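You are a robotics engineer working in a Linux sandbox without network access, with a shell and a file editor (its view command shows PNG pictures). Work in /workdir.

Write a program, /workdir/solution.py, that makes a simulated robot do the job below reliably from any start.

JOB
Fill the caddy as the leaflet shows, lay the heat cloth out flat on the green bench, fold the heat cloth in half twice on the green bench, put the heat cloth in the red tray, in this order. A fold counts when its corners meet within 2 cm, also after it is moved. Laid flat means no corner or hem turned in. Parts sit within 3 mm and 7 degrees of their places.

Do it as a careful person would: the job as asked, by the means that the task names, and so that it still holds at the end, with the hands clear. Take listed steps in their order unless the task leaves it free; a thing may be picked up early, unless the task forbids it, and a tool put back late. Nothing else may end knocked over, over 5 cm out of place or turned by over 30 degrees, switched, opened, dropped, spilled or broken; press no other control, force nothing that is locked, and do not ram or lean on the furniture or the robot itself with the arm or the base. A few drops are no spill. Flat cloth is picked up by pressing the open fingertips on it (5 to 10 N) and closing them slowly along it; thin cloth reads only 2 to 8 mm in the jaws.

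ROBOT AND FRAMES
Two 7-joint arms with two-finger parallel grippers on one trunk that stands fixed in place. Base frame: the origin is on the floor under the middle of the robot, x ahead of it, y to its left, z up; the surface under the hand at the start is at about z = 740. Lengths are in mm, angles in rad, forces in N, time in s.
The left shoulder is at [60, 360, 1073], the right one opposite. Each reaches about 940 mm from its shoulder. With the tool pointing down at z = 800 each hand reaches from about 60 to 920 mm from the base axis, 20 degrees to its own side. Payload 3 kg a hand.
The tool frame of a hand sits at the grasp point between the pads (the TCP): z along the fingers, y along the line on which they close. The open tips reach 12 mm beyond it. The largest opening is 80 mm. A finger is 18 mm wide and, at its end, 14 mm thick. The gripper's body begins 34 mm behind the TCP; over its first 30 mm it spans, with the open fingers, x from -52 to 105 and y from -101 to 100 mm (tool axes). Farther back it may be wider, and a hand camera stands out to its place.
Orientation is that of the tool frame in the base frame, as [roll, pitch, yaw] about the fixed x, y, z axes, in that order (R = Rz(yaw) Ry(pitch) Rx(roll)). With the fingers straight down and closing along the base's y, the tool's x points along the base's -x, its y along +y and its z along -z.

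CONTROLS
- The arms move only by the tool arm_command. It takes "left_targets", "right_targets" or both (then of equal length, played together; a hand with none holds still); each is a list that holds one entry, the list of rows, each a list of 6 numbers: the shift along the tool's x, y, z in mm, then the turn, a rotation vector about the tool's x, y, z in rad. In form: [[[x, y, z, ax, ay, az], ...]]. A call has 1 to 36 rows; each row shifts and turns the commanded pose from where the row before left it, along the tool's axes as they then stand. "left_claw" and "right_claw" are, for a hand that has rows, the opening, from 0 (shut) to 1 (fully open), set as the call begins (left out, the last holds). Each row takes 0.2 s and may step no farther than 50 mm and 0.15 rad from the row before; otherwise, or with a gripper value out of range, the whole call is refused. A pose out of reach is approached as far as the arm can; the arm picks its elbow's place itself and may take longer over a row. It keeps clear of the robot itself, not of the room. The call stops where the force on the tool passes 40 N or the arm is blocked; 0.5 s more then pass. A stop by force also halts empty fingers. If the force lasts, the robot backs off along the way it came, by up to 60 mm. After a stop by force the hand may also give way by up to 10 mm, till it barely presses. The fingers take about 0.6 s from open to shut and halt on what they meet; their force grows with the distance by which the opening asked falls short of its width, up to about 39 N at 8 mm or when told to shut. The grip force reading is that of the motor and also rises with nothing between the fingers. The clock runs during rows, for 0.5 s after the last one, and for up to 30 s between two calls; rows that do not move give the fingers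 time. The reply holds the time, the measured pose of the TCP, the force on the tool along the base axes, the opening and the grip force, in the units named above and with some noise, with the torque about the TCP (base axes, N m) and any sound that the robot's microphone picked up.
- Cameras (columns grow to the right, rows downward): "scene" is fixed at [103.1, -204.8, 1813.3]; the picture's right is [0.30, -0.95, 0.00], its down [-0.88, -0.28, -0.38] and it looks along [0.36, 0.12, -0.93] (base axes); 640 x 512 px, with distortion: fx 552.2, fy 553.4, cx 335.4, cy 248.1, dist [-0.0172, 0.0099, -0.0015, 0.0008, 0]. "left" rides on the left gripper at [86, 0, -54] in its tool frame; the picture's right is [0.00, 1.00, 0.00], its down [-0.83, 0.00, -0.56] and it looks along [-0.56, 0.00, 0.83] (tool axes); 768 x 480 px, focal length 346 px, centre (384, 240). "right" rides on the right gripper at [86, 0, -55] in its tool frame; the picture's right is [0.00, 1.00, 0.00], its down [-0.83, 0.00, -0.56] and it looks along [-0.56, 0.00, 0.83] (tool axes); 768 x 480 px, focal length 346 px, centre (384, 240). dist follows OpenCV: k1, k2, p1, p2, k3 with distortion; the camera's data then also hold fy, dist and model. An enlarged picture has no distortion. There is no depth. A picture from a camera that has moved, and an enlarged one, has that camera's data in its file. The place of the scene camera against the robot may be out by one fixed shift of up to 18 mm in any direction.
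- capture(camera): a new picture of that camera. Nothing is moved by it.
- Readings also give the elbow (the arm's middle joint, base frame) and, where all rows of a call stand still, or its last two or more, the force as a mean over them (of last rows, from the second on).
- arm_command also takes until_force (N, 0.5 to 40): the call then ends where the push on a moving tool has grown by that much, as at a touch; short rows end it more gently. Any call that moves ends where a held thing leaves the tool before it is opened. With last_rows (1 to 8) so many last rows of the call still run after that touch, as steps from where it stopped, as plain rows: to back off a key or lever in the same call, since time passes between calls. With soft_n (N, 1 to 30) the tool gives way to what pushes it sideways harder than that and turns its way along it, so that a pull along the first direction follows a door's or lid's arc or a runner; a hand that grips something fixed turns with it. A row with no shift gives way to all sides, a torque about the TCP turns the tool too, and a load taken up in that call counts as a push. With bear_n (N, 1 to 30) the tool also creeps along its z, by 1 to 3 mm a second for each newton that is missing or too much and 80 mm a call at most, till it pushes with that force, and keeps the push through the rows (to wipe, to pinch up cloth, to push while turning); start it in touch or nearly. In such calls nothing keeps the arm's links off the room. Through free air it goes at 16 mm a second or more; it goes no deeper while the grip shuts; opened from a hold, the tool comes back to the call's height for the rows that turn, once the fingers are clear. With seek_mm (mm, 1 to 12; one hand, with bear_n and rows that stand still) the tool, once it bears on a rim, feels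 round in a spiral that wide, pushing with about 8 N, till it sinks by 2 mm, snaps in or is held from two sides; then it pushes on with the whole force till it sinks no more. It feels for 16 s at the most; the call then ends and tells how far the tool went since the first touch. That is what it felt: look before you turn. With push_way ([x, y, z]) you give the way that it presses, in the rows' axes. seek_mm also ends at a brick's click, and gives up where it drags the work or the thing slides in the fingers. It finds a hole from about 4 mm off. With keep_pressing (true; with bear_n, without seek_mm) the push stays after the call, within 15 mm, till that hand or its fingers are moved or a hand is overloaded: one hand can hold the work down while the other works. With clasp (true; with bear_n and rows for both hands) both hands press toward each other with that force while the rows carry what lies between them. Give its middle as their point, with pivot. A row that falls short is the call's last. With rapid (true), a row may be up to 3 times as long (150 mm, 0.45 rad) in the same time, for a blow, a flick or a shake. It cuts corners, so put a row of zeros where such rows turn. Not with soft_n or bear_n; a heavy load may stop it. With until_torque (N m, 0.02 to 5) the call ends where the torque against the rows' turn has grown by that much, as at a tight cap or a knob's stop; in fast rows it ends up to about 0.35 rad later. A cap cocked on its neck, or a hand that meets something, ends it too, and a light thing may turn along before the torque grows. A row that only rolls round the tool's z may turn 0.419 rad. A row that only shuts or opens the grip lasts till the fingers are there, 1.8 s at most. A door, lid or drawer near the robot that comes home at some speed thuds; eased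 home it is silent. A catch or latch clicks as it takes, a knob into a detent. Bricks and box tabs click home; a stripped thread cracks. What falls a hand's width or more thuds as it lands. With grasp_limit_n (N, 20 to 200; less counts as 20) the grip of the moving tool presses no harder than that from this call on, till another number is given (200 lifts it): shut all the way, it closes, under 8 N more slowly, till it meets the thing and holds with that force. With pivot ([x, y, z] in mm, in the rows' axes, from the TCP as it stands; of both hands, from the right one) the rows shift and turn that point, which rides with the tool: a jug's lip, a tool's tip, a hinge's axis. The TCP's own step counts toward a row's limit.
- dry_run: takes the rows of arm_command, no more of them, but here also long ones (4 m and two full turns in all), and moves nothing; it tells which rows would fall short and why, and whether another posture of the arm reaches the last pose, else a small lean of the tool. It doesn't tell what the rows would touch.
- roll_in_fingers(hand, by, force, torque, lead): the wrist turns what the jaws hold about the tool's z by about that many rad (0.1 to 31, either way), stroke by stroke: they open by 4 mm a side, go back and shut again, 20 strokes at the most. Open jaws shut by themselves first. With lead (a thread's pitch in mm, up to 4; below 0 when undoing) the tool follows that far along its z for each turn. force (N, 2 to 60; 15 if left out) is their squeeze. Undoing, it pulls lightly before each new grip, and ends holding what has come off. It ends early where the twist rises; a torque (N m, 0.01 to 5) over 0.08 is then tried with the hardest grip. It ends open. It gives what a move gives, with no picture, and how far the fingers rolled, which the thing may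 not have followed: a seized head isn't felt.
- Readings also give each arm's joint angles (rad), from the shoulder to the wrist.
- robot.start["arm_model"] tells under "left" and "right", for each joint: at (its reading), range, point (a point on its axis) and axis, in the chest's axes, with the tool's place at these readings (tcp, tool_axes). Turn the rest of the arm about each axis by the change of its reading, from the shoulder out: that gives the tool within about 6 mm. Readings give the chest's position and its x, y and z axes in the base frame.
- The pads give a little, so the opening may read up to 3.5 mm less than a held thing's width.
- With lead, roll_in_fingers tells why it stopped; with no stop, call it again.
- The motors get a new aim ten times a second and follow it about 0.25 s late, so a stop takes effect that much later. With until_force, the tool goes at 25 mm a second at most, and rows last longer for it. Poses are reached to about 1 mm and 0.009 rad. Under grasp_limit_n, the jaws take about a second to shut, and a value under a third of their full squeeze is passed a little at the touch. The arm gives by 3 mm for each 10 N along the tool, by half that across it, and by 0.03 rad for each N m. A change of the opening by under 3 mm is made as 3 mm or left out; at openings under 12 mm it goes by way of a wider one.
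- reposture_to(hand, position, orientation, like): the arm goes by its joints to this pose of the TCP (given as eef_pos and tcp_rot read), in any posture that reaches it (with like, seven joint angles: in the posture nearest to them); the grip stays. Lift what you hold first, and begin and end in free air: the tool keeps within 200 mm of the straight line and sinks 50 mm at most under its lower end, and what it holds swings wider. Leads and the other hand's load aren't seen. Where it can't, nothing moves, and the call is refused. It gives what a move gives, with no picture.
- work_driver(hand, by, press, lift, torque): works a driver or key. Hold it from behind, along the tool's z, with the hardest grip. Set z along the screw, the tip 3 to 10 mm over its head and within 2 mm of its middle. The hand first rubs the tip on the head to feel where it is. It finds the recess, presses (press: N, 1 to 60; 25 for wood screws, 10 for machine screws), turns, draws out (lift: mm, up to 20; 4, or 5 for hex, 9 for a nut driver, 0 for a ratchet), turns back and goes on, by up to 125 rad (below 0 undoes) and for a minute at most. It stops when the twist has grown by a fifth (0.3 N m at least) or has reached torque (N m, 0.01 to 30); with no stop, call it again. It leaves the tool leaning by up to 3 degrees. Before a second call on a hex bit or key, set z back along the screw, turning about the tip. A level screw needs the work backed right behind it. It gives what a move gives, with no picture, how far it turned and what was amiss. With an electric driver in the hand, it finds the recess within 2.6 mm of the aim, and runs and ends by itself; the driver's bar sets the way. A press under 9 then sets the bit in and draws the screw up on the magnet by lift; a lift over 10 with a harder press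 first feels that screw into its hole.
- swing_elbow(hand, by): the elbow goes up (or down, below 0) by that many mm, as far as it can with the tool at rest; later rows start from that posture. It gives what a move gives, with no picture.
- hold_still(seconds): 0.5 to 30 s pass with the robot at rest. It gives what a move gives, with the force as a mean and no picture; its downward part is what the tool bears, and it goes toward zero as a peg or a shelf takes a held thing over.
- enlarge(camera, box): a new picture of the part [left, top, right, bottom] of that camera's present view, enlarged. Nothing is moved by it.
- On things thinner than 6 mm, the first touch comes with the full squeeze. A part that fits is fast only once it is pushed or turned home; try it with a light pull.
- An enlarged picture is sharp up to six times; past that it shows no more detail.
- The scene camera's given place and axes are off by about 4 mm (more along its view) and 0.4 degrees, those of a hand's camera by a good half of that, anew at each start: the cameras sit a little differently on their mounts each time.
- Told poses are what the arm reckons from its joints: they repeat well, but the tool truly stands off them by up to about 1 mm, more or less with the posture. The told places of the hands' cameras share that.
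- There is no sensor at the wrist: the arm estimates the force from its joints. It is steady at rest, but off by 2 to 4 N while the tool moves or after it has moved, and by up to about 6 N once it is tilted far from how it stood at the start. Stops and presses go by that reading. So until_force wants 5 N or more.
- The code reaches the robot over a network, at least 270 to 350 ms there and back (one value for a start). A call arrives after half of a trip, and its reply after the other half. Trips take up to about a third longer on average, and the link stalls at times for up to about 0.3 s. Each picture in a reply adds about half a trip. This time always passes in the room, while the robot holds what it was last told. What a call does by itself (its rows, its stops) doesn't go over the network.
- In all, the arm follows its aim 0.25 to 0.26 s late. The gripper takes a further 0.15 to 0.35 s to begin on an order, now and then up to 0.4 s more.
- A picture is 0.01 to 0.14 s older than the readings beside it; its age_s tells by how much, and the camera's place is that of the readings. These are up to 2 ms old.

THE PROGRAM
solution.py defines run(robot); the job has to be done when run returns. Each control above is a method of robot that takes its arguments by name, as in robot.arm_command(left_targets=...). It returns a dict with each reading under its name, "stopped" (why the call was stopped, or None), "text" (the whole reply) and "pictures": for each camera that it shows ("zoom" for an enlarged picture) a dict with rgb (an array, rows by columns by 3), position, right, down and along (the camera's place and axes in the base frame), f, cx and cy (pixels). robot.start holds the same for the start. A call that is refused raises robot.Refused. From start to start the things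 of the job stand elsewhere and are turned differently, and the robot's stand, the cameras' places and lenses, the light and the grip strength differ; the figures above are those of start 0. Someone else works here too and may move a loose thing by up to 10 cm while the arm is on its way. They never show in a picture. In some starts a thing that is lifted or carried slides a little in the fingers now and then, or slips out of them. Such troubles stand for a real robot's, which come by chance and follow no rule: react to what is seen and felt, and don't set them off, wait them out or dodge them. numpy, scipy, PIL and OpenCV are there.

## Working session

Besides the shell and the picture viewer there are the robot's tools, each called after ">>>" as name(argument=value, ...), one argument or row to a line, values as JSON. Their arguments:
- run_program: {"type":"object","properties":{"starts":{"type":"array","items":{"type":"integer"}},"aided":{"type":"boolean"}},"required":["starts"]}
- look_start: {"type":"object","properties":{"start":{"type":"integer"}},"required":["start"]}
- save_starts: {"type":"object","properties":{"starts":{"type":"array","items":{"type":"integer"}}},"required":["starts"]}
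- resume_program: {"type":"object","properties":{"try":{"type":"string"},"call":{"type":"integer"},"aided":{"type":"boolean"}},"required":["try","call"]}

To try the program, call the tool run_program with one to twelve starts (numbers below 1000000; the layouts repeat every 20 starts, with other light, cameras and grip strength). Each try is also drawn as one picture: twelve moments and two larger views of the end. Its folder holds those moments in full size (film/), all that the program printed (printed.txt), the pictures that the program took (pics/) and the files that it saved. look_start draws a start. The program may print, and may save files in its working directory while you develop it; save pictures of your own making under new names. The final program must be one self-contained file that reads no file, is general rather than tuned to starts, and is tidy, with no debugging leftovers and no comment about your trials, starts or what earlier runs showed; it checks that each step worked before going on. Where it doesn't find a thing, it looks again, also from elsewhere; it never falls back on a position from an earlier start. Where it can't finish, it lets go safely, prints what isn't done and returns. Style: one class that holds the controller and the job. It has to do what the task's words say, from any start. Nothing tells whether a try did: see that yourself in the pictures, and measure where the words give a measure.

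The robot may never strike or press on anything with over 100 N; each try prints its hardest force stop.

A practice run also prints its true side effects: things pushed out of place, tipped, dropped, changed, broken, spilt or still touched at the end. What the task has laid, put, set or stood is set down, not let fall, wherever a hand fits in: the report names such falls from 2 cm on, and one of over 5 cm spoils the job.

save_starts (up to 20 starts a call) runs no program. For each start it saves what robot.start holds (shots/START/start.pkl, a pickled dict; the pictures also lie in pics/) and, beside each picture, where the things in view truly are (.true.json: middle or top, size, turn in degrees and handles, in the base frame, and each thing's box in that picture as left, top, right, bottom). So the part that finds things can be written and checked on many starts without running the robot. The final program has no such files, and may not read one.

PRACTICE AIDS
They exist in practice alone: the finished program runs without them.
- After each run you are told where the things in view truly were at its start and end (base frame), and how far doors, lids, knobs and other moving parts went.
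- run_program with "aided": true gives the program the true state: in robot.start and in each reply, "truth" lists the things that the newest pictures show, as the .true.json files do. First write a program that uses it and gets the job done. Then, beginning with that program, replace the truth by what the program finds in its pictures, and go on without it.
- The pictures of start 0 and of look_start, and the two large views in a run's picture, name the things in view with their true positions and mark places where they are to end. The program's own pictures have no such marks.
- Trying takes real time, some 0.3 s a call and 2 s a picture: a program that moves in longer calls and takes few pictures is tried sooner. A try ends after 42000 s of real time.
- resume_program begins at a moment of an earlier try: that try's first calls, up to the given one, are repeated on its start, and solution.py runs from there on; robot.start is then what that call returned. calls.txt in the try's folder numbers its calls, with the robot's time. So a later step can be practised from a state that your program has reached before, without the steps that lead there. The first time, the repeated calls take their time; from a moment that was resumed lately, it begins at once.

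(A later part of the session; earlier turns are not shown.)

```bash
cd /workdir && cat src/50_caddy.py; sed -n 1,140p src/10_vision.py
```

```text
    # ------------------------------------------------------------ filling the caddy

    def survey(self, shift=0.0):
        """Views of the whole work area, with the bench, the leaflet, the tray and the caddy found in them."""
        views = [self.look_from((x - shift / 2, y + shift), 1230, pitch) for x, y, pitch in (
            (450, -20, 34), (450, 250, 34), (450, 520, 34), (570, 540, 15), (570, 300, 15), (570, 60, 15))]
        self.cameras['left'].cast = colour_cast(views)
        for view in views:
            view.cast = self.cameras['left'].cast
        self.bench = find_bench(views)
        self.leaflet = find_leaflet(views, self.bench)
        self.tray = find_tray(views, self.bench)
        self.caddy, _ = find_caddy(views, self.bench, (220, -250), (900, 720))
        cells = grid((200, -300), (900, 700), 10).reshape(-1, 2)
        self.covered = cells[blend(views, 'bench', at(cells, BENCH))[0] < 0.3]
        return views

    def calibrate_camera(self):
        """Use the caddy as a target, to learn how the left camera truly sits on its mount."""
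        views = []
        for yaw, side, height in ((0, -90, 1040), (0, 50, 930), (-90, 0, 930), (-180, 0, 930)):
            self.reach('left', tool_pose(placed((-25, side), (*self.caddy[:2], yaw)), height, yaw), 930, opening=80)
            views.append(self.look('left', at(self.caddy, CADDY_TOP), 90))
        fit = calibrate(views, self.caddy)
        if fit is None:
            return None
        self.cameras['left'].error, self.caddy = fit
        return dot_colours(views, self.caddy)

    def room_at(self, cells):
        """How far places are from the caddy, the leaflet and the tray."""
        return np.min([gap(box(self.caddy, np.negative(CADDY_HALF), CADDY_HALF), cells),
                       gap(box(self.leaflet, (0, -210), (193, 210)), cells),
                       gap(box(self.tray, (-115, -115), (115, 115)), cells)], 0)

    def find_loose(self, views, names):
        """Find the named parts where they stand on the bench."""
        cells = grid((200, -400), (900, 720), 2.5).reshape(-1, 2)
        cells = cells[(gap(self.bench, cells) < 0) & (self.room_at(cells) > 8)]
        for view in views:
            mount(view, self.cameras['left'].error)
        self.loose = [Record(name=name, pose=pose, sure=score > 0.5) for name in dict.fromkeys(names)
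                      for pose, score in find_parts(views, name, cells, names.count(name)) if score > 0.28]

    def hole_pose(self, hole):
        return np.append(placed(hole, self.caddy), self.caddy[2])

    def fill_caddy(self):
        """Tubes by the dots at their holes, then the candles, the block and the glue."""
        for shift in (0, 50, -50):
            views = self.survey(shift)
            colours = self.calibrate_camera()
            if colours:
                break
        else:
            raise Unfinished('the caddy was not found')
        places = dict(zip(colours, TUBE_HOLES))
        waiting = [Record(name=name, hole=hole, step=step, failures=0) for name, hole, step in zip(
            TUBE_COLOURS + ('candle', 'candle', 'block', 'glue'),
            [places[colour] for colour in TUBE_COLOURS] + CANDLE_HOLES + [BLOCK_HOLE, GLUE_HOLE],
            (1, 1, 1, 1, 2, 2, 3, 4))]
        self.find_loose(views, [slot.name for slot in waiting])
        while waiting:
            slot = min(waiting, key=lambda slot: (slot.step, slot.failures // 3))
            if self.seat_part(slot):
                waiting.remove(slot)
                self.seated.append(slot)
                waiting = waiting or self.empty_slots()
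                if len(self.loose) >= len(waiting):
                    continue
            slot.failures += 1
            if slot.failures > 8:
                raise Unfinished(f'the {slot.name} part could not be put in the caddy')
            views = self.survey(40 * (slot.failures % 3 - 1))
            self.find_loose(views, [slot.name for slot in waiting])
            if slot in waiting and not any(part.sure for part in self.loose if part.name == slot.name):
                self.right_part(views, slot.name)

    def empty_slots(self):
        """Look down on the caddy, and give back the slots in which no part shows."""
        self.loose, empty = [], self.seated
        for shift in ((0, 0), (-50, 40), (-50, -40)):
            views = [self.look_from(self.caddy[:2] + shift, 1200, target=at(self.caddy, CADDY_TOP + 50), half=110)]
            empty = [slot for slot in empty if top_shows(views, slot.name, self.hole_pose(slot.hole), HOLE_FLOOR) < 0.3]
            if not empty:
                break
        self.seated = [slot for slot in self.seated if slot not in empty]
        return empty

    def seat_part(self, slot):
        """Take a part to its hole, by way of a free spot on the bench if one grip will not do."""
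        parts = [part for part in self.loose if part.name == slot.name]
        if not parts:
            return False
        part = max(parts, key=lambda part: (
            part.sure, clearance(tool_pose(part.pose, 810), 30, self.obstacles(part))[0]))
        plan = self.plan_transfer(part, self.hole_pose(slot.hole), HOLE_FLOOR)
        if plan is None and self.move_aside(part):
            plan = self.plan_transfer(part, self.hole_pose(slot.hole), HOLE_FLOOR)
        if not (plan and self.pick_part(part, plan)):
            return False
        if self.insert_part(part, plan, slot.hole):
            return True
        if self.holds(part):
            self.set_down(part, plan.place[4])
        return False

    def free_spot(self):
        """A pose on the bench, in easy reach and clear of everything, turned as the caddy is."""
        cells = grid((250, -200), (750, 700), 20).reshape(-1, 2)
        cells = cells[np.abs(norm(cells - SHOULDERS['left'][:2]) - 480) < 100]
        room = np.minimum(KDTree(np.vstack([self.obstacles()[:, :2], self.covered])).query(cells)[0],
                          -gap(self.bench, cells))
        return np.append(cells[(np.minimum(room, 140) - 0.05 * norm(cells - self.caddy[:2])).argmax()], self.caddy[2])

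    def plan_transfer(self, part, goal, floor):
        """The best way to take a part to a goal that the arm can follow, or None."""
        for plan in plan_transfers(part.name, part.pose, goal, floor, self.obstacles(part)):
            path = np.vstack([self.way('left', self.pose('left'), plan.pick, 930),
                              self.way('left', plan.pick, plan.place, plan.carry)])
            if self.can_follow({'left': path}):
                return plan
        return None

    def move_aside(self, part):
        """Stand a part on a free spot."""
        plan = self.plan_transfer(part, self.free_spot(), BENCH)
        return bool(plan) and self.pick_part(part, plan) and self.set_down(part, plan.place[4])

    def pick_part(self, part, plan):
        """Look closely at a standing part and grip it."""
        kind = PARTS[part.name]
        above = raised(plan.pick, max(895, BENCH + kind.height + 65))
        for stand in (above, within_reach('left', above[None] + (0, 0, 30, np.sign(-40 - above[3]) * 50, 0, 0))[0]):
            self.reach('left', stand, 930, 2 * kind.radius + 14)
            pose, sure = fit_part(self.look('left', at(part.pose, BENCH + kind.height / 2), 70), part.name, part.pose)
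            self.note('fit', part.name, pose, sure)
            if sure > 0.52:
                yaw = plan.pick[3] + (wrap(pose[2] - plan.pick[3], 90) if kind.square else 0)
                grip = tool_pose(pose[:2] + heading(yaw) * plan.shift, plan.pick[2], yaw, plan.pick[4])
                return self.move({'left': raised(grip, above[2] - 10)}) and self.take(part, grip, at(pose, BENCH))
        return False

    def take(self, part, grip, foot):
        """Come down on a part and grip it. Notes where its foot then is in the tool's frame."""
        opening = self.width('left')
        if not self.move({'left': grip}, step=22, rest=1):
            return False
        self.grip(['left'], 0)
        if not self.holds(part):
            self.grip(['left'], opening)
            return False
        tcp, turn = self.tool('left')
        part.foot = turn.inv().apply(foot - tcp) * (1, 0, 1)
        self.loose = [other for other in self.loose if other is not part]
        return True

    def holds(self, part):
        return abs(self.width('left') - 2 * PARTS[part.name].radius + 1) < 3

    def foot(self, part):
        """Where the foot of the held part is."""
        tcp, turn = self.tool('left')
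        return tcp + turn.apply(part.foot)

    def carry(self, part, place, height, pose):
        """Bring the held part over a place. False if it is no longer in the fingers."""
        goal = pose_with(part.foot, at(place, height), pose)
        self.travel('left', goal, goal[2] - height + CARRY)
        return self.holds(part)

    def lower(self, part, place, height, pose):
        """Lower the foot of the held part toward a place and height, till it touches."""
        self.move({'left': pose_with(part.foot, at(place, height), pose)}, step=5, until_force=6)
        self.note('depth', self.foot(part)[2], self.force('left'), self.width('left'))

    def let_go(self):
        self.grip(['left'], self.width('left') + 5)
        self.move({'left': raised(self.pose('left'), 930)}, step=22)

    def set_down(self, part, pitch, upright=True):
        """Put the held part on a free spot of the bench, with the hand at a pitch."""
        spot, now = self.free_spot(), self.pose('left')
        height = pose_with(part.foot, at(spot, BENCH), tool_pose(spot, 0, 0, pitch))[2]
        poses, room, cost = grip_options(part.name, spot, height, pitch, 0, 40, self.obstacles())
        cost = cost - np.minimum(room, 30) + 0.01 * np.abs(poses[:, 3] - (now[3] if upright else -40))
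        for pose in poses[np.argsort(cost)[:np.sum(room > 8)]][::1 if PARTS[part.name].square else 4]:
            if self.can_follow({'left': self.way('left', now, pose, height - BENCH + CARRY)}):
                break
        else:
            raise Unfinished(f'there is no place to set the {part.name} part down')
        if not self.carry(part, spot, BENCH + 30, pose):
            return False
        self.lower(part, spot, BENCH - 10, pose)
        part.pose, part.sure = np.append(self.foot(part)[:2], spot[2]), True
        self.let_go()
        if upright:
            self.loose.append(part)
        return True

    def right_part(self, views, name):
        """Look for a part that lies on the bench, and stand it up."""
        doubtful = [part for part in self.loose if part.name == name]
        self.loose = [part for part in self.loose if part.name != name]
        cells = grid((200, -250), (900, 720), 3)
        allowed = (gap(self.bench, cells) < 10) & (self.room_at(cells) > 3) & ~heap(views, cells)
        for part in self.loose:
            allowed &= (norm(cells - part.pose[:2]) > 25) | (not part.sure)
        for _ in range(3):
            part = Record(name=name, pose=find_lying(views, name, cells, allowed)[0])
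            allowed &= norm(cells - part.pose[:2]) > 45
            for _ in range(3):
                part.pose = self.inspect_lying(name, part.pose)
                if part.pose is None:
                    break
                if self.handle_lying(part):
                    return
        self.loose += doubtful

    def inspect_lying(self, name, rough):
        """The pose of a lying part from close above, or None if it is not there."""
        yaw = bearing(rough[:2] - SHOULDERS['left'][:2])
        view = self.look_from(rough, 1100, yaw=yaw, target=at(rough, BENCH), half=110)
        cells = grid(rough[:2] - 100, rough[:2] + 100, 1.5)
        pose, score = find_lying([view], name, cells, (self.room_at(cells) > 3) & ~heap([view], cells))
        self.note('lying', name, pose, score)
        return top_forward(view, name, pose) if score > 0.45 else None

    def handle_lying(self, part):
        """Stand a lying part up (then True), or else make room around it."""
        for plan in plan_rightings(part.name, part.pose, self.obstacles()):
            if self.can_follow({'left': self.way('left', self.pose('left'), plan.pick, 960)}):
                self.note('righting', plan)
                self.reach('left', raised(plan.pick, 900), 960, 2 * PARTS[part.name].radius + 16)
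                return (self.take(part, plan.pick, plan.foot) and self.set_down(part, plan.pitch, plan.upright)
                        and plan.upright)
        near = [other for other in self.loose if norm(other.pose[:2] - part.pose[:2]) < 150]
        if near:
            self.move_aside(min(near, key=lambda other: norm(other.pose[:2] - part.pose[:2])))
        return False

    def refit_caddy(self, part):
        """Measure the caddy again, with a part in the hand. False if it was not where it had been."""
        def view_of(half):
            view = self.look('left', at(self.caddy, CADDY_TOP), half)
            hide(view, self.foot(part) + list(product((-17, 17), (-17, 17), (-15, PARTS[part.name].height))))
            return view

        view = view_of(100)
        for slot in self.seated:
            hide(view, part_points(slot.name, self.hole_pose(slot.hole), HOLE_FLOOR))
        pose, share = fit_outline([view], caddy_outline, self.caddy, (6, 4, 2, 1.2), True)
        self.note('caddy', pose - self.caddy, share)
        if share > 0.55:
            self.caddy = pose
            return True
        self.move({'left': within_reach('left', raised([self.pose('left')], 1120))}, rest=1)
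        self.caddy, _ = find_caddy([view_of(500)], self.bench, self.caddy[:2] - 240, self.caddy[:2] + 240)
        return False

    def insert_part(self, part, plan, hole):
        """Carry the held part over its hole, aim, and lower it till it stands in it."""
        planned = self.caddy[2]
        for _ in range(3):
            back = heading(plan.place[3]) * min(plan.place[4], 0) * 4  # keeps the caddy in view
            if not self.carry(part, self.hole_pose(hole)[:2] + back, CARRY, plan.place):
                return False
            if self.refit_caddy(part):
                break
        else:
            return False
        pose = plan.place + (0, 0, 0, wrap(self.caddy[2] - planned), 0, 0)
        place = self.hole_pose(hole)
        if not (self.move({'left': [pose_with(part.foot, at(place, height), pose)
                                    for height in (CARRY, CADDY_TOP + 30)]}, step=22)
                and self.move({'left': pose_with(part.foot, at(place, CADDY_TOP + 18), pose)}, step=6, rest=1)):
            return False
        for seek in (3, 6, 0):
            self.lower(part, place, HOLE_FLOOR + (plan.drop or -5), pose)
            held = self.holds(part)
            if not held or self.foot(part)[2] < CADDY_TOP - 6:
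                self.let_go()
                return held or self.is_seated(part.name, hole)
            if seek:
                down = orientation(pose).inv().apply(-UP).tolist()
                self.grip(['left'], 0, rows=3, bear_n=8, seek_mm=seek, push_way=down)
                place = self.foot(part)
        return False

    def is_seated(self, name, hole):
        """Whether the hand's camera, from where it is, shows the part standing on the hole's floor."""
        pose = self.hole_pose(hole)
        view = self.look('left', at(pose, HOLE_FLOOR + PARTS[name].height / 2), 80)
        fit, sure = fit_part(view, name, pose, HOLE_FLOOR)
        self.note('seated', name, fit - pose, sure)
        return sure > 0.45 and norm(fit[:2] - pose[:2]) < 3
"""Fill the stringer caddy, spread the heat cloth, fold it twice and put it in the red tray.

Lengths are in mm and angles in degrees, in the robot's base frame, unless said otherwise.
"""
from contextlib import suppress
from itertools import combinations, product
from types import SimpleNamespace as Record

import cv2
import numpy as np
from scipy.ndimage import binary_fill_holes, map_coordinates, minimum_filter1d
from scipy.optimize import least_squares
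from scipy.spatial import KDTree
from scipy.spatial.transform import Rotation

BENCH = 740.0
UP = np.array([0.0, 0.0, 1.0])

# The caddy in its own frame: x along the rows, y toward the row of tubes.
CADDY_HALF = (85.0, 55.0)
CADDY_TOP = BENCH + 34
HOLE_FLOOR = BENCH + 8
TUBE_HOLES = [(-63.0, 28.0), (-21.0, 28.0), (21.0, 28.0), (63.0, 28.0)]
DOTS = [(x, 7.0) for x, _ in TUBE_HOLES]
CANDLE_HOLES = [(-60.0, -28.0), (-20.0, -28.0)]
BLOCK_HOLE = (19.0, -28.0)
GLUE_HOLE = (60.0, -28.0)
HOLE_RADII = [11.9] * 4 + [9.7, 9.7, 14.0, 14.9]
TUBE_COLOURS = ('red', 'black', 'blue', 'green')

# Per kind of part: the band of heights that shows its colour, and the heights to grip it at.
TUBE = Record(radius=11.1, height=114.0, band=(101.5, 113.2), grips=(90, 100, 108), square=False)
PARTS = {
    **{colour: TUBE for colour in TUBE_COLOURS},
    'candle': Record(radius=9.0, height=85.0, band=(0.0, 74.8), grips=(58, 65, 72), square=False),
    'block': Record(radius=12.8, height=50.0, band=(0.3, 49.6), grips=(43, 46, 50), square=True),
    'glue': Record(radius=13.8, height=88.0, band=(0.0, 62.0), grips=(57, 61, 65), square=False),
}

# Ranges of log(red/green), log(blue/green) and log(green), each relative to the bench's own.
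COLOURS = {
    'red': ((0.7, 9), (-0.17, 0.5), (-9, 9)),
    'black': ((0.02, 0.4), (0.05, 0.48), (-9, -0.15)),
    'blue': ((-0.5, 0.15), (0.48, 9), (-9, 9)),
    'green': ((-9, 0.02), (-9, -0.27), (-9, 9)),
    'candle': ((0.06, 0.36), (0.01, 0.38), (-0.6, 9)),
    'block': ((0.14, 0.45), (-0.25, 0.2), (-0.85, 9)),
    'glue': ((-9, -0.05), (0.38, 9), (-9, 9)),
    'wood': ((0.35, 0.75), (-0.42, -0.07), (-0.4, 9)),
    'paper': ((0.12, 0.38), (0.0, 0.28), (-0.45, 9)),
    'cloth': ((0.14, 0.62), (-0.35, 0.3), (-9, 9)),
    'bench': ((-0.22, 0.1), (-0.15, 0.27), (-9, 9)),
}


# ---------------------------------------------------------------- geometry

def heading(angle):
    """Level unit vector(s) at the given angle from the x axis."""
    a = np.radians(angle)
    return np.stack([np.cos(a), np.sin(a)], -1)


def bearing(vector):
    return np.degrees(np.arctan2(vector[1], vector[0]))


def wrap(angle, period=360):
    return (angle + period / 2) % period - period / 2


def norm(vector):
    return np.linalg.norm(vector, axis=-1)


def unit(vector):
    return vector / np.maximum(norm(vector), 1e-9)[..., None]


def across(vector):
    """The level vector turned a quarter turn to the left."""
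    return np.stack([-vector[..., 1], vector[..., 0]], -1)


def turned(points, angle):
    points = np.asarray(points, float)
    cos, sin = heading(angle)
    return points * cos + across(points) * sin


def placed(points, pose):
    """Points of a thing's own frame in the base frame, for its pose (x, y, angle)."""
    return turned(points, pose[2]) + np.asarray(pose[:2])


def at(points, height):
    points = np.asarray(points, float)[..., :2]
    return np.concatenate([points, np.broadcast_to(height, points.shape[:-1])[..., None]], -1)


def ring(radius, count=32, square=False):
    """Points on a circle or on a square (radius: a half side or two), and their outward normals."""
    if not square:
        normals = heading(np.arange(count) * 360 / count)
        return normals * radius, normals
    normals = np.repeat(heading(np.arange(4) * 90), count // 4, 0)
    along = np.tile(np.linspace(-0.85, 0.85, count // 4), 4)[:, None]
    return (normals + across(normals) * along) * radius, normals


def box(pose, low, high):
    """The corners of a rectangle that is given in a pose's own frame."""
    return placed([low, (high[0], low[1]), high, (low[0], high[1])], pose)


def gap(corners, points):
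    """How far points lie outside a convex polygon, by its sides; negative inside."""
    normals = unit(across(np.roll(corners, -1, 0) - corners))
    normals *= np.sign(((corners - corners.mean(0)) * normals).sum(1))[:, None]
    return (points[..., :2] @ normals.T - (corners * normals).sum(1)).max(-1)


def grid(low, high, step):
    xs, ys = np.arange(low[0], high[0], step), np.arange(low[1], high[1], step)
    return np.stack(np.meshgrid(xs, ys, indexing='ij'), -1).astype(float)


# ---------------------------------------------------------------- pictures

def tints(rgb):
    """Per pixel: log(red/green), log(blue/green) and log(green)."""
    log = np.log(cv2.GaussianBlur(rgb, (0, 0), 0.8) + 6)
    return np.dstack([log[..., 0] - log[..., 1], log[..., 2] - log[..., 1], log[..., 1]])


def make_view(picture, tool, opening):
    """A picture with its camera, and a mask of the pixels that the hand's own fingers leave free."""
    rgb = picture['rgb'].astype(np.float32)
    axes = np.stack([picture['right'], picture['down'], picture['along']], 1).astype(float)
    view = Record(rgb=rgb, tints=tints(rgb), told=(np.array(picture['position'], float), axes),
```

```bash
cd /workdir && ls runs | tail -22; for r in 047 048 049; do echo == $r; cut -c1-260 runs/${r}_start116/log.txt | tail -22; done; tail -5 runs/047_start116/calls.txt | cut -c1-200
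```

```text
039_start0
040_start0
041_start0
042_start0
043_start113
043_start114
043_start115
043_start116
043_start117
043_start118
043_start119
043_start120
043_start121
043_start122
043_start123
043_start125
044_start0
045_start116
046_start116
047_start116
048_start116
049_start116
== 047
[443] RES 0 0 7 40 right pitch 0.0 free (-0.12, (-0.09)) pressed (-0.11, (-0.09), (753.9), (7.5)) jaws (2.9, 5.8) moved [ 19. -14.] asym 2.3 after [ 1. -3.]
[443] RES 0 0 7 40 left pitch 0.0 free (0.09, (-0.09)) pressed (0.08, (0.03), (754.1), (6.6)) jaws (2.9, 5.6) moved [ 21. -18.] asym 1.8 after [5. 0.]
[450] move (['stopped in row 8 (right hand): the force on the tool passed its limit at 57 N (the readings are from after the stop); the commanded pose is now the measured one'], [('right', ([ 432., -260.,  755.,   92.,   -0.,    0.]), ([ 432., -261.,  751.,   
[466] RES -130 0 7 40 right pitch 0.0 free (-0.03, (0.09)) pressed (-0.11, (0.02), (754.3), (2.5)) jaws (2.9, 4.1) moved [17. -6.] asym 5.5 after [-2. -6.]
[466] RES -130 0 7 40 left pitch 0.0 free (0.01, (-0.21)) pressed (0.2, (0.09), (753.8), (11.3)) jaws (3.1, 3.6) moved [ 19. -10.] asym 4.3 after [ -1. -10.]
[489] RES 130 0 10 40 right pitch 0.0 free (-0.18, (0.09)) pressed (-0.07, (-0.09), (753.7), (10.0)) jaws (3.1, 6.0) moved [  5. -15.] asym -5.2 after [5. 3.]
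[489] RES 130 0 10 40 left pitch 8.0 free (0.11, (0.09)) pressed (0.06, (-0.03), (754.7), (10.1)) jaws (3.1, 6.9) moved [  1. -13.] asym -6.1 after [1. 3.]
[510] RES -65 0 10 40 right pitch 0.0 free (-0.03, (-0.09)) pressed (-0.14, (0.02), (753.9), (7.5)) jaws (2.1, 23.7) moved [19. -8.] asym 5.2 after [-1. -8.]
[510] RES -65 0 10 40 left pitch 0.0 free (0.2, (-0.21)) pressed (-0.01, (0.09), (754.0), (10.1)) jaws (1.9, 22.6) moved [21. -3.] asym 9.0 after [ 2. -3.]
[533] RES 65 0 13 40 right pitch 0.0 free (-0.27, (-0.03)) pressed (-0.07, (-0.09), (753.6), (12.4)) jaws (5.2, 3.7) moved [  0. -18.] asym -9.0 after [ 0. -7.]
[533] RES 65 0 13 40 left pitch 0.0 free (0.05, (-0.09)) pressed (0.21, (0.21), (753.7), (12.2)) jaws (2.3, 22.9) moved [  6. -45.] asym -19.9 after [  6. -11.]
[556] RES -32 0 7 32 right pitch 0.0 free (0.09, (-0.02)) pressed (-0.18, (-0.09), (753.7), (7.6)) jaws (4.2, 3.1) moved [9. 1.] asym 4.9 after [-3. -0.]
[556] RES -32 0 7 32 left pitch 0.0 free (0.07, (-0.09)) pressed (0.12, (-0.03), (754.1), (6.3)) jaws (2.1, 22.7) moved [16.  0.] asym 8.1 after [4. 0.]
[578] RES 32 0 10 32 right pitch 0.0 free (-0.16, (-0.21)) pressed (-0.19, (-0.09), (753.6), (10.1)) jaws (3.6, 2.9) moved [ 7. -7.] asym -0.3 after [-0.  3.]
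[578] RES 32 0 10 32 left pitch 0.0 free (-0.01, (-0.03)) pressed (0.13, (-0.03), (753.9), (10.3)) jaws (4.0, 3.7) moved [-0.  2.] asym 1.1 after [-6. 12.]
[598] RES -98 0.4 7 40 right pitch 0.0 free (-0.26, (0.38)) pressed (-0.08, (0.21), (753.9), (6.6)) jaws (2.1, 23.0) moved [13. -0.] asym 6.3 after [-3. -0.]
[598] RES -98 0.4 7 40 left pitch 0.0 free (0.03, (0.38)) pressed (0.1, (0.21), (754.4), (4.2)) jaws (0.0, 17.7) moved [19.  0.] asym 9.6 after [-5.  0.]
[621] RES 98 -0.4 10 40 right pitch 0.0 free (-0.15, (-0.21)) pressed (-0.4, (-0.32), (754.0), (9.4)) jaws (5.0, 4.8) moved [  3. -27.] asym -11.8 after [ 3. -6.]
[621] RES 98 -0.4 10 40 left pitch 0.0 free (0.06, (-0.21)) pressed (-0.12, (-0.02), (753.9), (9.9)) jaws (3.6, 4.7) moved [ 11. -14.] asym -1.5 after [11.  4.]
[621] end
== 048
[410] {'one': (15, 40, None), 'spine': (28, 50, 0), 'open': (8, 50, -16), 'lead': (7, 8), 'F': (10, 9)}
[419] cloth (([ 548.85, -109.11]), (1.008752295684114))
[431] STEP 1 [[370.0, 50.0, 741.0], [400.0, -282.0, 741.0], [727.0, -261.0, 747.0], [702.0, 63.0, 741.0]] {'right': (([ 555., -259.,  752.,   95.,    0.,    0.]), 40), 'left': (([529.,  40., 752., -85.,   0.,   0.]), 40)}
[438] pressed [('left', ([753.7, -85.2,  -0.1,   0.1]), (10.6)), ('right', ([753.8,  94.9,  -0.1,  -0. ]), (9.4))]
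[445] pinched [('left', 'one', (753.7), 1.9, [((21.0), 14, 12), ((13.0), 21, 7)]), ('right', 'one', (753.7), 2.1, [((11.5), 12, 8), ((19.5), 29, 11)])]
[445] corners moved [[25.0, 3.0], [17.0, 0.0], [-6.0, -2.0], [-10.0, 8.0]] from [[-158.0, 175.0], [-158.0, -158.0], [170.0, -166.0], [174.0, 159.0]]
[450] lifted [1.7, 2.1]
[450] to [590. -70.  45.]
[457] hanging [1.7, 2.1] [[-10, 181, 37], [-21, -140, 33], [2, -168, 0], [-10, 164, 0]] [41, 49]
[468] FOLDED [29.6, 30.0] [[-130, 182, 0], [-141, -149, 4], [-173, -164, 0], [-169, 168, 3]] [35, 41]
[488] cloth (([571.36, -83.25]), (0.5442062672176309))
[501] STEP 2 [[413.0, 12.0, 741.0], [641.0, -230.0, 745.0], [629.0, -263.0, 741.0], [396.0, -25.0, 744.0]] {'right': (([ 504., -132.,  753.,   42.,  -16.,    0.]), 50), 'left': (([ 610.,  -37.,  752., -138.,    0.,    0.]), 50)}
[508] pressed [('left', ([ 754.3, -138.3,    0.1,    0.1]), (8.4)), ('right', ([755.6,  41.9, -16. ,   0. ]), (9.0))]
[516] pinched [('left', 'spine', (754.2), 4.0, [((23.5), 18, 9), ((17.5), 13, 12)]), ('right', 'open', (755.5), 3.6, [((17.5), 10, 10), ((24.0), 22, 13)])]
[516] corners moved [[21.0, -2.0], [-15.0, -3.0], [-15.0, -2.0], [26.0, -8.0]] from [[-168.0, -45.0], [164.0, -35.0], [181.0, -66.0], [-152.0, -82.0]]
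[520] lifted [2.1, 2.9]
[520] to [530. -90. -30.]
[527] hanging [2.1, 2.9] [[-8, -46, 15], [16, -38, 17], [0, -68, 2], [-6, -90, 35]] [27, 27, 37, 40, 48, 60]
[540] FOLDED [30.2, 30.0] [[-164, -41, 3], [-137, -28, 0], [-173, -67, 0], [-142, -90, 4]] [28, 30, 38, 53, 53, 62]
[560] cloth (([517.1 , -75.59]), (0.29292929292929293))
[560] STEP 3 [[420.0, -78.0, 744.0], [450.0, -79.0, 741.0], [400.0, -97.0, 741.0], [416.0, -131.0, 745.0]] None
[560] end
== 049
[438] pressed [('left', ([754.1, -85.1,   0. ,   0.1]), (9.2)), ('right', ([753.8,  95.1,   0.2,  -0.1]), (9.2))]
[441] pinched [('left', 'one', (754.0), 0.0, [((17.0), 22, 10), ((16.0), 32, 8)]), ('right', 'one', (753.9), 2.1, [((41.5), 9, 8), ((16.0), 22, 7)])]
[441] corners moved [[18.0, -1.0], [16.0, -3.0], [-12.0, -6.0], [-14.0, 4.0]] from [[-165.0, 174.0], [-164.0, -159.0], [163.0, -166.0], [167.0, 158.0]]
[446] lifted [0.0, 1.9]
[446] to [590. -70.  45.]
[453] hanging [0.0, 1.9] [[-3, 110, 0], [20, -183, 23], [-52, -202, 38], [226, -93, 0]] [77, 226]
[463] FOLDED [30.0, 29.8] [[-236, 68, 0], [-129, -194, 4], [-87, -295, 1], [17, -88, 0]] [109, 181]
[484] cloth (([ 621.5 , -168.01]), (0.5257834022038568))
[493] cloth (([ 621.37, -167.4 ]), (0.5231290174471993))
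[506] STEP 2 [[419.0, -142.0, 741.0], [681.0, -252.0, 745.0], [782.0, -293.0, 742.0], [710.0, -73.0, 741.0]] {'right': (([ 591., -238.,  753.,   69.,   -8.,    0.]), 36), 'left': (([ 647.,  -90.,  752., -111.,    0.,    0.]), 36)}
[514] pressed [('left', ([ 753.9, -110.6,   -0.3,    0.1]), (9.1)), ('right', ([753.3,  69.4,  -7.6,  -0. ]), (9.5))]
[517] grip ('stopped in row 1 (right hand): the force on the tool passed its limit at 40 N (the readings are from after the stop); the commanded pose is now the measured one', [('left', ([647.3, -90.2, 754.3]), ([0.7, 2.1, 1.3]), 16.2), ('right', ([ 589.7, -23
[517] pinched [('left', 'spine', (754.3), 16.2, [((7.0), 13, 10), ((6.5), 6, 4)]), ('right', 'open', (753.2), 0.0, [((27.0), 7, 7), ((15.0), 7, 6)])]
[517] corners moved [[-0.0, 6.0], [0.0, 0.0], [0.0, 0.0], [4.0, -2.0]] from [[-194.0, -51.0], [90.0, -59.0], [199.0, -61.0], [53.0, 117.0]]
[521] lifted [0.0, 0.0]
[521] to [530. -90. -30.]
[529] hanging [0.0, 0.0] [[83, -92, 0], [366, -64, 4], [474, -49, 1], [309, 104, 3]] [109, 178, 226, 285, 301, 394]
[540] FOLDED [30.0, 30.0] [[-130, -101, 0], [148, -64, 4], [255, -48, 1], [88, 104, 3]] [108, 179, 226, 282, 301, 389]
[560] cloth (([ 622.99, -168.65]), (0.5285238751147842))
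[570] cloth (([ 623.11, -168.38]), (0.5259986225895317))
[570] STEP 3 [[423.0, -145.0, 741.0], [683.0, -253.0, 745.0], [783.0, -293.0, 742.0], [716.0, -77.0, 744.0]] None
[570] end
321 616.2 s enlarge
322 618.5 s arm_command
323 620.0 s arm_command
324 621.3 s arm_command
325 621.7 s capture
```

```bash
cd /workdir && for s in 114 115 116 122 125; do echo == $s; awk '/kinds.*F1/{p=1} p' runs/043_start$s/log.txt | cut -c1-230 | grep -v "touched\|pressed\|can_follow\|folding\| cloth (" | head -30; done
```

```text
== 114
[867] kinds {'right': 'F1', 'left': 'F1'}
[880] pinch [('right', (754.0), 2.2, 8.1), ('left', (754.0), 2.9, 6.3)]
[880] fold to [570. -30.  30.]
[912] FOLDED 2 [338.84 165.81 340.43 166.28] ([[408, 72, 741], [584, -213, 741], [578, -222, 741], [423, 65, 762]], [11, 27, 322, 327, 335, 340], 0.51)
[925] STEP 10 [[408.0, 72.0, 741.0], [584.0, -213.0, 741.0], [578.0, -222.0, 741.0], [423.0, 65.0, 762.0]] {'right': (([503., -57., 752.,  30.,   0.,   0.]), 56), 'left': (([ 614.,    7.,  753., -150.,   -8.,    0.]), 56)}
[925] kinds {'right': 'F2', 'left': 'F2'}
[935] pinch [('right', (755.1), 4.1, 37.6), ('left', (758.3), 7.9, 22.7)]
[935] fold to [510.   -30.   -61.17]
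[962] move (['left hand out of reach, approached as far as the arm can: row 3 (row 3: joint 1 at its end (1 is at the shoulder); short by 11.0 mm and 0.0 rad)'], [('left', ([ 598.,  -56., 1003., -150.,   -8.,   -0.]), ([ 617.,   8
[963] move (['left hand out of reach, approached as far as the arm can: row 1 (row 1: joint 1 at its end (1 is at the shoulder); short by 32.0 mm and 0.0 rad)'], [('left', ([ 598.,  -54., 1014., -150.,   -8.,    0.]), ([ 598.,  -5
[969] reset_posture 
[978] FOLDED 4 [176.43 166.82 171.69 172.78] ([[409, 12, 741], [414, 14, 741], [411, -1, 742], [424, -9, 766]], [5, 13, 15, 28, 35, 36], 0.27)
[991] STEP 11 [[409.0, 12.0, 741.0], [414.0, 14.0, 741.0], [411.0, -1.0, 742.0], [424.0, -9.0, 766.0]] {'right': (([547., -96., 752.,  24.,   0.,   0.]), 40)}
[991] kinds {'right': 'spine'}
[999] pinch [('right', (755.6), 2.2, 37.0)]
[1009] pinch [('right', (755.3), 2.2, 36.9)]
[1018] pinch [('right', (755.1), 2.2, 37.3)]
[1025] UNFINISHED the cloth is not folded and in the tray
[1025] end
== 115
[660] kinds {'right': 'F1', 'left': 'F1'}
[673] pinch [('right', (753.5), 2.9, 6.4), ('left', (753.9), 2.9, 7.7)]
[673] fold to [530. -50.  15.]
[705] FOLDED 2 [341.85 168.14 338.73 167.67] ([[408, 95, 741], [489, -228, 741], [491, -233, 743], [406, 88, 754]], [6, 15, 327, 332, 333, 338], 0.51)
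[720] STEP 9 [[408.0, 95.0, 741.0], [489.0, -228.0, 741.0], [491.0, -233.0, 743.0], [406.0, 88.0, 754.0]] {'right': (([462., -60., 752.,  15.,   0.,   0.]), 56), 'left': (([ 588.,  -27.,  753., -165.,   -8.,    0.]), 56)}
[720] kinds {'right': 'F2', 'left': 'F2'}
[730] pinch [('right', (754.9), 12.2, 33.5), ('left', (757.9), 8.1, 24.1)]
[730] fold to [470.   -30.   -75.88]
[764] move (['left hand out of reach, approached as far as the arm can: row 2 (row 2: joint 1 at its end (1 is at the shoulder); short by 23.0 mm and 0.0 rad)'], [('left', ([ 552.,  -76.,  945., -165.,   -7.,    0.]), ([ 576.,   8
[765] move (['left hand out of reach, approached as far as the arm can: row 1 (row 1: joint 1 at its end (1 is at the shoulder); short by 9.0 mm and 0.0 rad)'], [('left', ([ 552.,  -74.,  972., -164.,   -8.,   -0.]), ([ 552.,  -76
[771] reset_posture 
[780] FOLDED 4 [237.14 162.34 172.43 201.67] ([[454, 88, 743], [456, 85, 741], [382, 26, 741], [385, 23, 751]], [4, 11, 95, 95, 95, 95], 0.29)
[780] STEP 10 [[454.0, 88.0, 743.0], [456.0, 85.0, 741.0], [382.0, 26.0, 741.0], [385.0, 23.0, 751.0]] None
[780] UNFINISHED the cloth is not folded and in the tray
[780] end
== 116
[420] kinds {'right': 'F1', 'left': 'F1'}
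[433] pinch [('right', (754.0), 2.1, 22.5), ('left', (754.1), 2.5, 5.7)]
[433] fold to [570. -30.  30.]
[466] FOLDED 2 [357.27 148.75 335.37 175.31] ([[416, 86, 741], [574, -203, 743], [588, -224, 741], [405, 58, 742]], [25, 30, 311, 329, 336, 355], 0.51)
[481] STEP 4 [[416.0, 86.0, 741.0], [574.0, -203.0, 743.0], [588.0, -224.0, 741.0], [405.0, 58.0, 742.0]] {'right': (([502., -62., 752.,  32.,   0.,   0.]), 56), 'left': (([ 607.,    3.,  753., -148.,   -8.,    0.]), 56)}
[481] kinds {'right': 'F2', 'left': 'F2'}
[494] pinch [('right', (758.0), 9.0, 20.3), ('left', (755.4), 2.5, 6.6)]
[507] pinch [('left', (755.3), 5.0, 4.5)]
[507] fold to [510.   -90.   -58.67]
[542] FOLDED 4 [189.11 166.22 165.73 192.07] ([[405, -50, 743], [420, -71, 741], [397, -40, 741], [390, -87, 743]], [13, 26, 34, 39, 40, 48], 0.28)
[554] STEP 5 [[405.0, -50.0, 743.0], [420.0, -71.0, 741.0], [397.0, -40.0, 741.0], [390.0, -87.0, 743.0]] {'right': (([ 544., -146.,  752.,   34.,    0.,    0.]), 40)}
[554] kinds {'right': 'spine'}
[562] pinch [('right', (755.8), 2.1, 23.0)]
[572] pinch [('right', (755.8), 2.1, 22.8)]
[582] pinch [('right', (755.6), 2.1, 23.5)]
[588] UNFINISHED the cloth is not folded and in the tray
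[588] end
== 122
[547] kinds {'right': 'F1', 'left': 'F1'}
[560] pinch [('right', (754.2), 3.0, 5.1), ('left', (754.2), 3.0, 8.0)]
[560] fold to [590.  30.  30.]
[592] FOLDED 2 [355.21 154.97 330.44 171.47] ([[447, 153, 743], [601, -141, 747], [613, -157, 744], [445, 135, 742]], [18, 20, 317, 332, 337, 352], 0.51)
[607] STEP 8 [[447.0, 153.0, 743.0], [601.0, -141.0, 747.0], [613.0, -157.0, 744.0], [445.0, 135.0, 742.0]] {'right': (([531.,   7., 753.,  28.,  -8.,   0.]), 56), 'left': (([ 641.,   67.,  752., -152.,    0.,    0.]), 56)}
[607] kinds {'right': 'F2', 'left': 'F2'}
[620] pinch [('right', (756.3), 8.5, 4.3), ('left', (753.8), 10.1, 28.1)]
[620] fold to [570.    10.   -61.93]
[641] move (['right hand out of reach, approached as far as the arm can: row 3 (row 3: the arm would meet the other arm; short by 23.0 mm and 0.0 rad)'], [('right', ([545., -75., 977.,  29.,  -8.,   0.]), ([ 400., -480., 1080.,   
[642] move (['right hand out of reach, approached as far as the arm can: row 1 (row 1: the arm would meet the other arm; short by 38.0 mm and 0.0 rad)'], [('right', ([545., -75., 977.,  29.,  -8.,   0.]), ([ 545.,  -75., 1090.,   
[644] reset_posture 
[648] move (['left hand out of reach, approached as far as the arm can: row 4 (row 4: joint 1 at its end (1 is at the shoulder); short by 30.0 mm and 0.0 rad)'], [('left', ([ 655.,  -17., 1031., -152.,    0.,    0.]), ([ 676.,  12
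[649] move (['left hand out of reach, approached as far as the arm can: row 1 (row 1: joint 1 at its end (1 is at the shoulder); short by 23.0 mm and 0.0 rad)'], [('left', ([ 655.,  -17., 1036., -152.,    0.,    0.]), ([ 655.,  -1
[655] reset_posture 
[664] FOLDED 4 [220.43 157.21 184.28 191.79] ([[473, 49, 741], [476, 19, 741], [505, 110, 741], [503, 100, 750]], [14, 30, 60, 69, 86, 96], 0.28)
[664] STEP 9 [[473.0, 49.0, 741.0], [476.0, 19.0, 741.0], [505.0, 110.0, 741.0], [503.0, 100.0, 750.0]] None
[664] UNFINISHED the cloth is not folded and in the tray
[664] end
== 125
[537] kinds {'right': 'F1', 'left': 'F1'}
[550] pinch [('right', (754.0), 0.0, 20.6), ('left', (754.9), 3.2, 3.6)]
[563] pinch [('right', (753.8), 2.8, 6.8)]
[563] fold to [ 550. -130.    0.]
[594] FOLDED 2 [166.33 338.08 168.96 340.23] ([[466, 41, 753], [463, -290, 744], [469, -301, 742], [466, 37, 742]], [12, 13, 327, 331, 338, 342], 0.5)
[612] STEP 7 [[466.0, 41.0, 753.0], [463.0, -290.0, 744.0], [469.0, -301.0, 742.0], [466.0, 37.0, 742.0]] {'left': (([ 612., -120.,  753., -179.,   -8.,    0.]), 56), 'right': (([ 476., -121.,  755.,  181.,   32.,   -0.]), 56)}
[612] kinds {'left': 'F2', 'right': 'F2'}
[622] pinch [('left', (757.1), 8.0, 17.7), ('right', (757.5), 2.8, 26.6)]
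[635] pinch [('right', (757.6), 3.2, 9.8)]
[635] fold to [ 470.   -110.    -90.25]
[658] move (['right hand out of reach, approached as far as the arm can: row 2 (row 2: the arm would meet the other arm; short by 12.0 mm and 0.0 rad)'], [('right', ([ 401., -176.,  949.,  181.,   32.,    0.]), ([ 400., -480., 108
[660] move (['right hand out of reach, approached as far as the arm can: row 1 (row 1: the arm would meet the other arm; short by 47.0 mm and 0.0 rad)'], [('right', ([ 401., -176.,  949.,  181.,   33.,    0.]), ([ 401., -176., 109
[663] reset_posture 
[681] FOLDED 4 [161.89 185.27 204.46 230.83] ([[398, -45, 747], [391, -57, 741], [494, 5, 741], [486, 6, 744]], [9, 15, 102, 108, 114, 120], 0.29)
[681] STEP 8 [[398.0, -45.0, 747.0], [391.0, -57.0, 741.0], [494.0, 5.0, 741.0], [486.0, 6.0, 744.0]] None
[681] UNFINISHED the cloth is not folded and in the tray
[681] end
```

```bash
cd /workdir && for s in 114 115 116 122 125; do echo == $s; awk '/kinds.*F2/{p=1} p' runs/043_start$s/log.txt | grep "folding\|pinch\|fold to" | cut -c1-200 | head -7; done; cat dev/S.py dev/Z.py dev/V.py dev/tslip.py
```

```text
== 114
[935] pinch [('right', (755.1), 4.1, 37.6), ('left', (758.3), 7.9, 22.7)]
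[935] fold to [510.   -30.   -61.17]
[942] folding [4.8, 4.1] ([[493, -70, 784], [497, -72, 782], [492, -76, 785], [481, -26, 814]], [5, 6, 7, 55, 58, 59], 0.06)
[946] folding [4.8, 4.1] ([[368, 64, 762], [372, 62, 760], [366, 60, 763], [354, 105, 793]], [5, 5, 7, 53, 55, 57], 0.07)
[950] folding [4.1, 4.3] ([[409, 12, 742], [414, 13, 741], [411, -1, 742], [424, -9, 766]], [5, 13, 14, 28, 35, 35], 0.24)
[999] pinch [('right', (755.6), 2.2, 37.0)]
[1009] pinch [('right', (755.3), 2.2, 36.9)]
== 115
[730] pinch [('right', (754.9), 12.2, 33.5), ('left', (757.9), 8.1, 24.1)]
[730] fold to [470.   -30.   -75.88]
[740] folding [4.2, 12.2] ([[505, -23, 751], [511, -27, 754], [452, -71, 785], [444, -55, 801]], [8, 24, 79, 80, 85, 86], 0.08)
[744] folding [4.2, 12.2] ([[408, 148, 741], [415, 139, 741], [361, 89, 764], [351, 109, 780]], [11, 27, 77, 79, 79, 81], 0.08)
[747] folding [4.4, 12.2] ([[454, 88, 743], [456, 85, 741], [381, 26, 741], [384, 23, 750]], [4, 10, 95, 95, 96, 96], 0.26)
== 116
[494] pinch [('right', (758.0), 9.0, 20.3), ('left', (755.4), 2.5, 6.6)]
[507] pinch [('left', (755.3), 5.0, 4.5)]
[507] fold to [510.   -90.   -58.67]
[511] folding [4.6, 5.0] ([[497, -58, 788], [507, -76, 800], [503, -82, 770], [471, -82, 807]], [24, 31, 31, 37, 40, 49], 0.09)
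[514] folding [4.6, 5.0] ([[373, 15, 765], [383, -4, 778], [379, -10, 748], [345, -8, 784]], [25, 31, 31, 39, 41, 50], 0.08)
[517] folding [4.6, 5.0] ([[409, -49, 743], [423, -70, 741], [401, -39, 741], [393, -86, 743]], [13, 25, 34, 38, 40, 48], 0.26)
[562] pinch [('right', (755.8), 2.1, 23.0)]
== 122
[620] pinch [('right', (756.3), 8.5, 4.3), ('left', (753.8), 10.1, 28.1)]
[620] fold to [570.    10.   -61.93]
[626] folding [4.1, 2.5] ([[523, 29, 784], [539, -10, 788], [603, 6, 741], [576, 44, 751]], [42, 48, 64, 75, 81, 94], 0.09)
[629] folding [4.1, 2.5] ([[434, 143, 763], [456, 102, 767], [512, 119, 742], [481, 183, 741]], [47, 64, 66, 71, 84, 89], 0.1)
[632] folding [4.1, 2.5] ([[474, 50, 741], [476, 19, 741], [506, 110, 741], [504, 100, 751]], [14, 31, 59, 68, 86, 96], 0.27)
== 125
[622] pinch [('left', (757.1), 8.0, 17.7), ('right', (757.5), 2.8, 26.6)]
[635] pinch [('right', (757.6), 3.2, 9.8)]
[635] fold to [ 470.   -110.    -90.25]
[638] folding [4.4, 3.2] ([[462, -110, 799], [465, -139, 800], [530, -137, 746], [525, -111, 748]], [27, 29, 81, 84, 85, 90], 0.08)
[642] folding [4.4, 3.2] ([[389, 52, 779], [388, 28, 782], [464, 11, 741], [458, 51, 741]], [24, 40, 79, 84, 88, 94], 0.08)
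[646] folding [4.4, 3.2] ([[397, -46, 747], [391, -57, 741], [494, 5, 741], [487, 5, 745]], [8, 14, 103, 110, 114, 120], 0.26)
import sys,glob,cv2,numpy as np,os
# S.py RUNGLOB [W] : one row of step pictures per run
runs=sorted(glob.glob('/workdir/runs/'+sys.argv[1]),key=lambda r:(r.split('/')[-1][:3],int(r.split('start')[-1]))); W=int(sys.argv[2]) if len(sys.argv)>2 else 240
sl=eval('slice(%s)'%sys.argv[3]) if len(sys.argv)>3 else slice(None)
rows=[]
C=int(os.environ.get('C',0))
for r in runs:
    ims=[cv2.resize(cv2.imread(f),(W,W),interpolation=cv2.INTER_AREA) for f in sorted(glob.glob(r+'/steps/*.png'))[sl]]
    if ims: cv2.putText(ims[0],r.split('start')[-1],(4,W-6),0,0.7,(0,255,255),2); rows.append(ims)
if C: flat=sum(rows,[]); rows=[flat[i:i+C] for i in range(0,len(flat),C)]
M=np.zeros((W*len(rows),W*max(map(len,rows)),3),np.uint8)
for i,ims in enumerate(rows): M[i*W:(i+1)*W,:W*len(ims)]=np.hstack(ims)
cv2.imwrite('/workdir/v/m.png',M)
exec(open('/workdir/dev/V.py').read().split("if __name__")[0])
ims=[]
for a in sys.argv[1:]:
    r,ns=a.split(':')
    for n in ns.split(','):
        v=vload(r,int(n)); im=v.rgb[170:440,204:564]; im=np.clip((im/np.percentile(im,97))**0.7*255,0,255); ims.append(caption(im,f"{r[:3]}.{n} {v.d['hand'][0]} w{v.d['width']} z{v.d['pose'][2]-752:.1f}",0.55))
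sheet(ims,int(os.environ.get('C',4)),int(os.environ.get('W',450)))
import sys,glob,pickle,time,os
sys.path.insert(0,'/workdir/dev')
for _f in sorted(glob.glob('/workdir/src/[123]*.py')): exec(open(_f).read())
np.set_printoptions(precision=2,suppress=True,linewidth=200)
def rundir(r): return sorted(glob.glob(f'/workdir/runs/{r}'))[-1] if glob.glob(f'/workdir/runs/{r}') else sorted(glob.glob(f'/workdir/runs/{r}*'))[-1]
def vload(r,n):
    d=pickle.load(open(f'{rundir(r)}/views/{n:03d}.pkl','rb')); p,A=d['told']
    v=make_view(dict(rgb=cv2.imdecode(d['png'],1),position=p,right=A[:,0],down=A[:,1],along=A[:,2],f=d['focal'],cx=d['centre'][0]+.5,cy=d['centre'][1]+.5),(d['pose'][:3],orientation(d['pose'])),d['width'])
    v.cast=d['cast']; mount(v,d['err']); v.d=d; v.n=n; return v
def nviews(r): return len(glob.glob(f'{rundir(r)}/views/*.pkl'))
def sheet(ims,cols,W,name='/workdir/v/m.png'):
    ims=[cv2.resize(np.clip(i,0,255).astype(np.uint8),(W,int(i.shape[0]*W/i.shape[1])),interpolation=cv2.INTER_AREA) for i in ims]; H=max(i.shape[0] for i in ims)
    M=np.zeros((H*((len(ims)+cols-1)//cols),W*cols,3),np.uint8)
    for k,i in enumerate(ims): M[k//cols*H:k//cols*H+i.shape[0],k%cols*W:(k%cols+1)*W]=i if i.ndim==3 else i[...,None]
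    cv2.imwrite(name,M[:,:,::-1])
def dots(im,px,col=(255,255,0),r=1):
    for p in np.reshape(px,(-1,2)): cv2.circle(im,(int(round(p[0])),int(round(p[1]))),r,col,-1)
    return im
def caption(im,t,s=0.9):
    im=np.ascontiguousarray(np.clip(im,0,255).astype(np.uint8)); cv2.putText(im,str(t),(5,int(28*s)),0,s,(255,255,0),2); return im
if __name__=='__main__':
    r=sys.argv[1]; ns=eval(f'list(range(1,{nviews(r)}+1))[{sys.argv[2]}]') if ':' in sys.argv[2] else [int(a) for a in sys.argv[2:]]
    V=[vload(r,n) for n in ns]; sheet([caption(v.rgb,f"{v.n} t{v.d['t']:.0f}") for v in V],int(os.environ.get('C',3)),int(os.environ.get('W',480)))
exec(open('/workdir/dev/V.py').read().split("if __name__")[0])
def drawn_in(before, after, pose):
    cells = grid((-12, -90), (26, 90), 0.5)
    points = at(placed(cells, pose[[0, 1, 3]]), CLOTH_TOP)
    maps = []
    for view in (before, after):
        grey = sample(view, np.log(view.rgb.mean(-1) + 10), points)
        usable = np.float32(grown(sample(view, view.free * coloured(view, 'cloth'), points) > 0.5, -3))
        def smooth(image, width):
            return cv2.GaussianBlur(image * usable, (0, 0), width) / (cv2.GaussianBlur(usable, (0, 0), width) + 1e-3)
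        grain = smooth(grey, 1.0) - smooth(grey, 3.5)
        maps.append((usable * grain / np.sqrt(smooth(grain ** 2, 5) + 1e-6), usable))
    out = []
    for side in (-1, 1):
        near = (cells[..., 1] * side > 15) & (cells[..., 1] * side < 55)
        sc = []
        for shift in range(-30, 100):
            best = 0
            for dx in range(-6, 7):
                g, u = (np.roll(m, (dx, -side * shift), (0, 1)) for m in maps[0])
                best = max(best, (g * maps[1][0] * near).sum() / np.sqrt((u * maps[1][1] * near).sum() + 300))
            sc.append(best)
        sc = np.array(sc); i = sc.argmax(); rest = np.r_[sc[:max(i - 5, 0)], sc[i + 6:]].max()
        out.append(((i - 30) / 2, round(float(sc[i])), round(float(rest))))
    return out
if __name__ == '__main__':
  r=sys.argv[1]
  for k in range(0,nviews(r),4):
    for j in (2,1):
        a,b=vload(r,k+j),vload(r,k+j+2)
        print(a.d['hand'],a.d['width'],b.d['width'],drawn_in(a,b,a.d['pose']))
```

```bash
cd /workdir && ls runs/049_start116/views | head -30 | tr '\n' ' '; C=3 W=600 python dev/Z.py 049_start116:4,6,8,5,7,9 047_start116:0 2>/dev/null || C=3 W=600 python dev/Z.py 049_start116:4,6,8,5,7,9
```

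```text
001.pkl 002.pkl 003.pkl 004.pkl 005.pkl 006.pkl 007.pkl 008.pkl 009.pkl 010.pkl 011.pkl 012.pkl 013.pkl 014.pkl 015.pkl 016.pkl 017.pkl 018.pkl 019.pkl 020.pkl 021.pkl 022.pkl 023.pkl 024.pkl 025.pkl 026.pkl 027.pkl 028.pkl 029.pkl 030.pkl 
```

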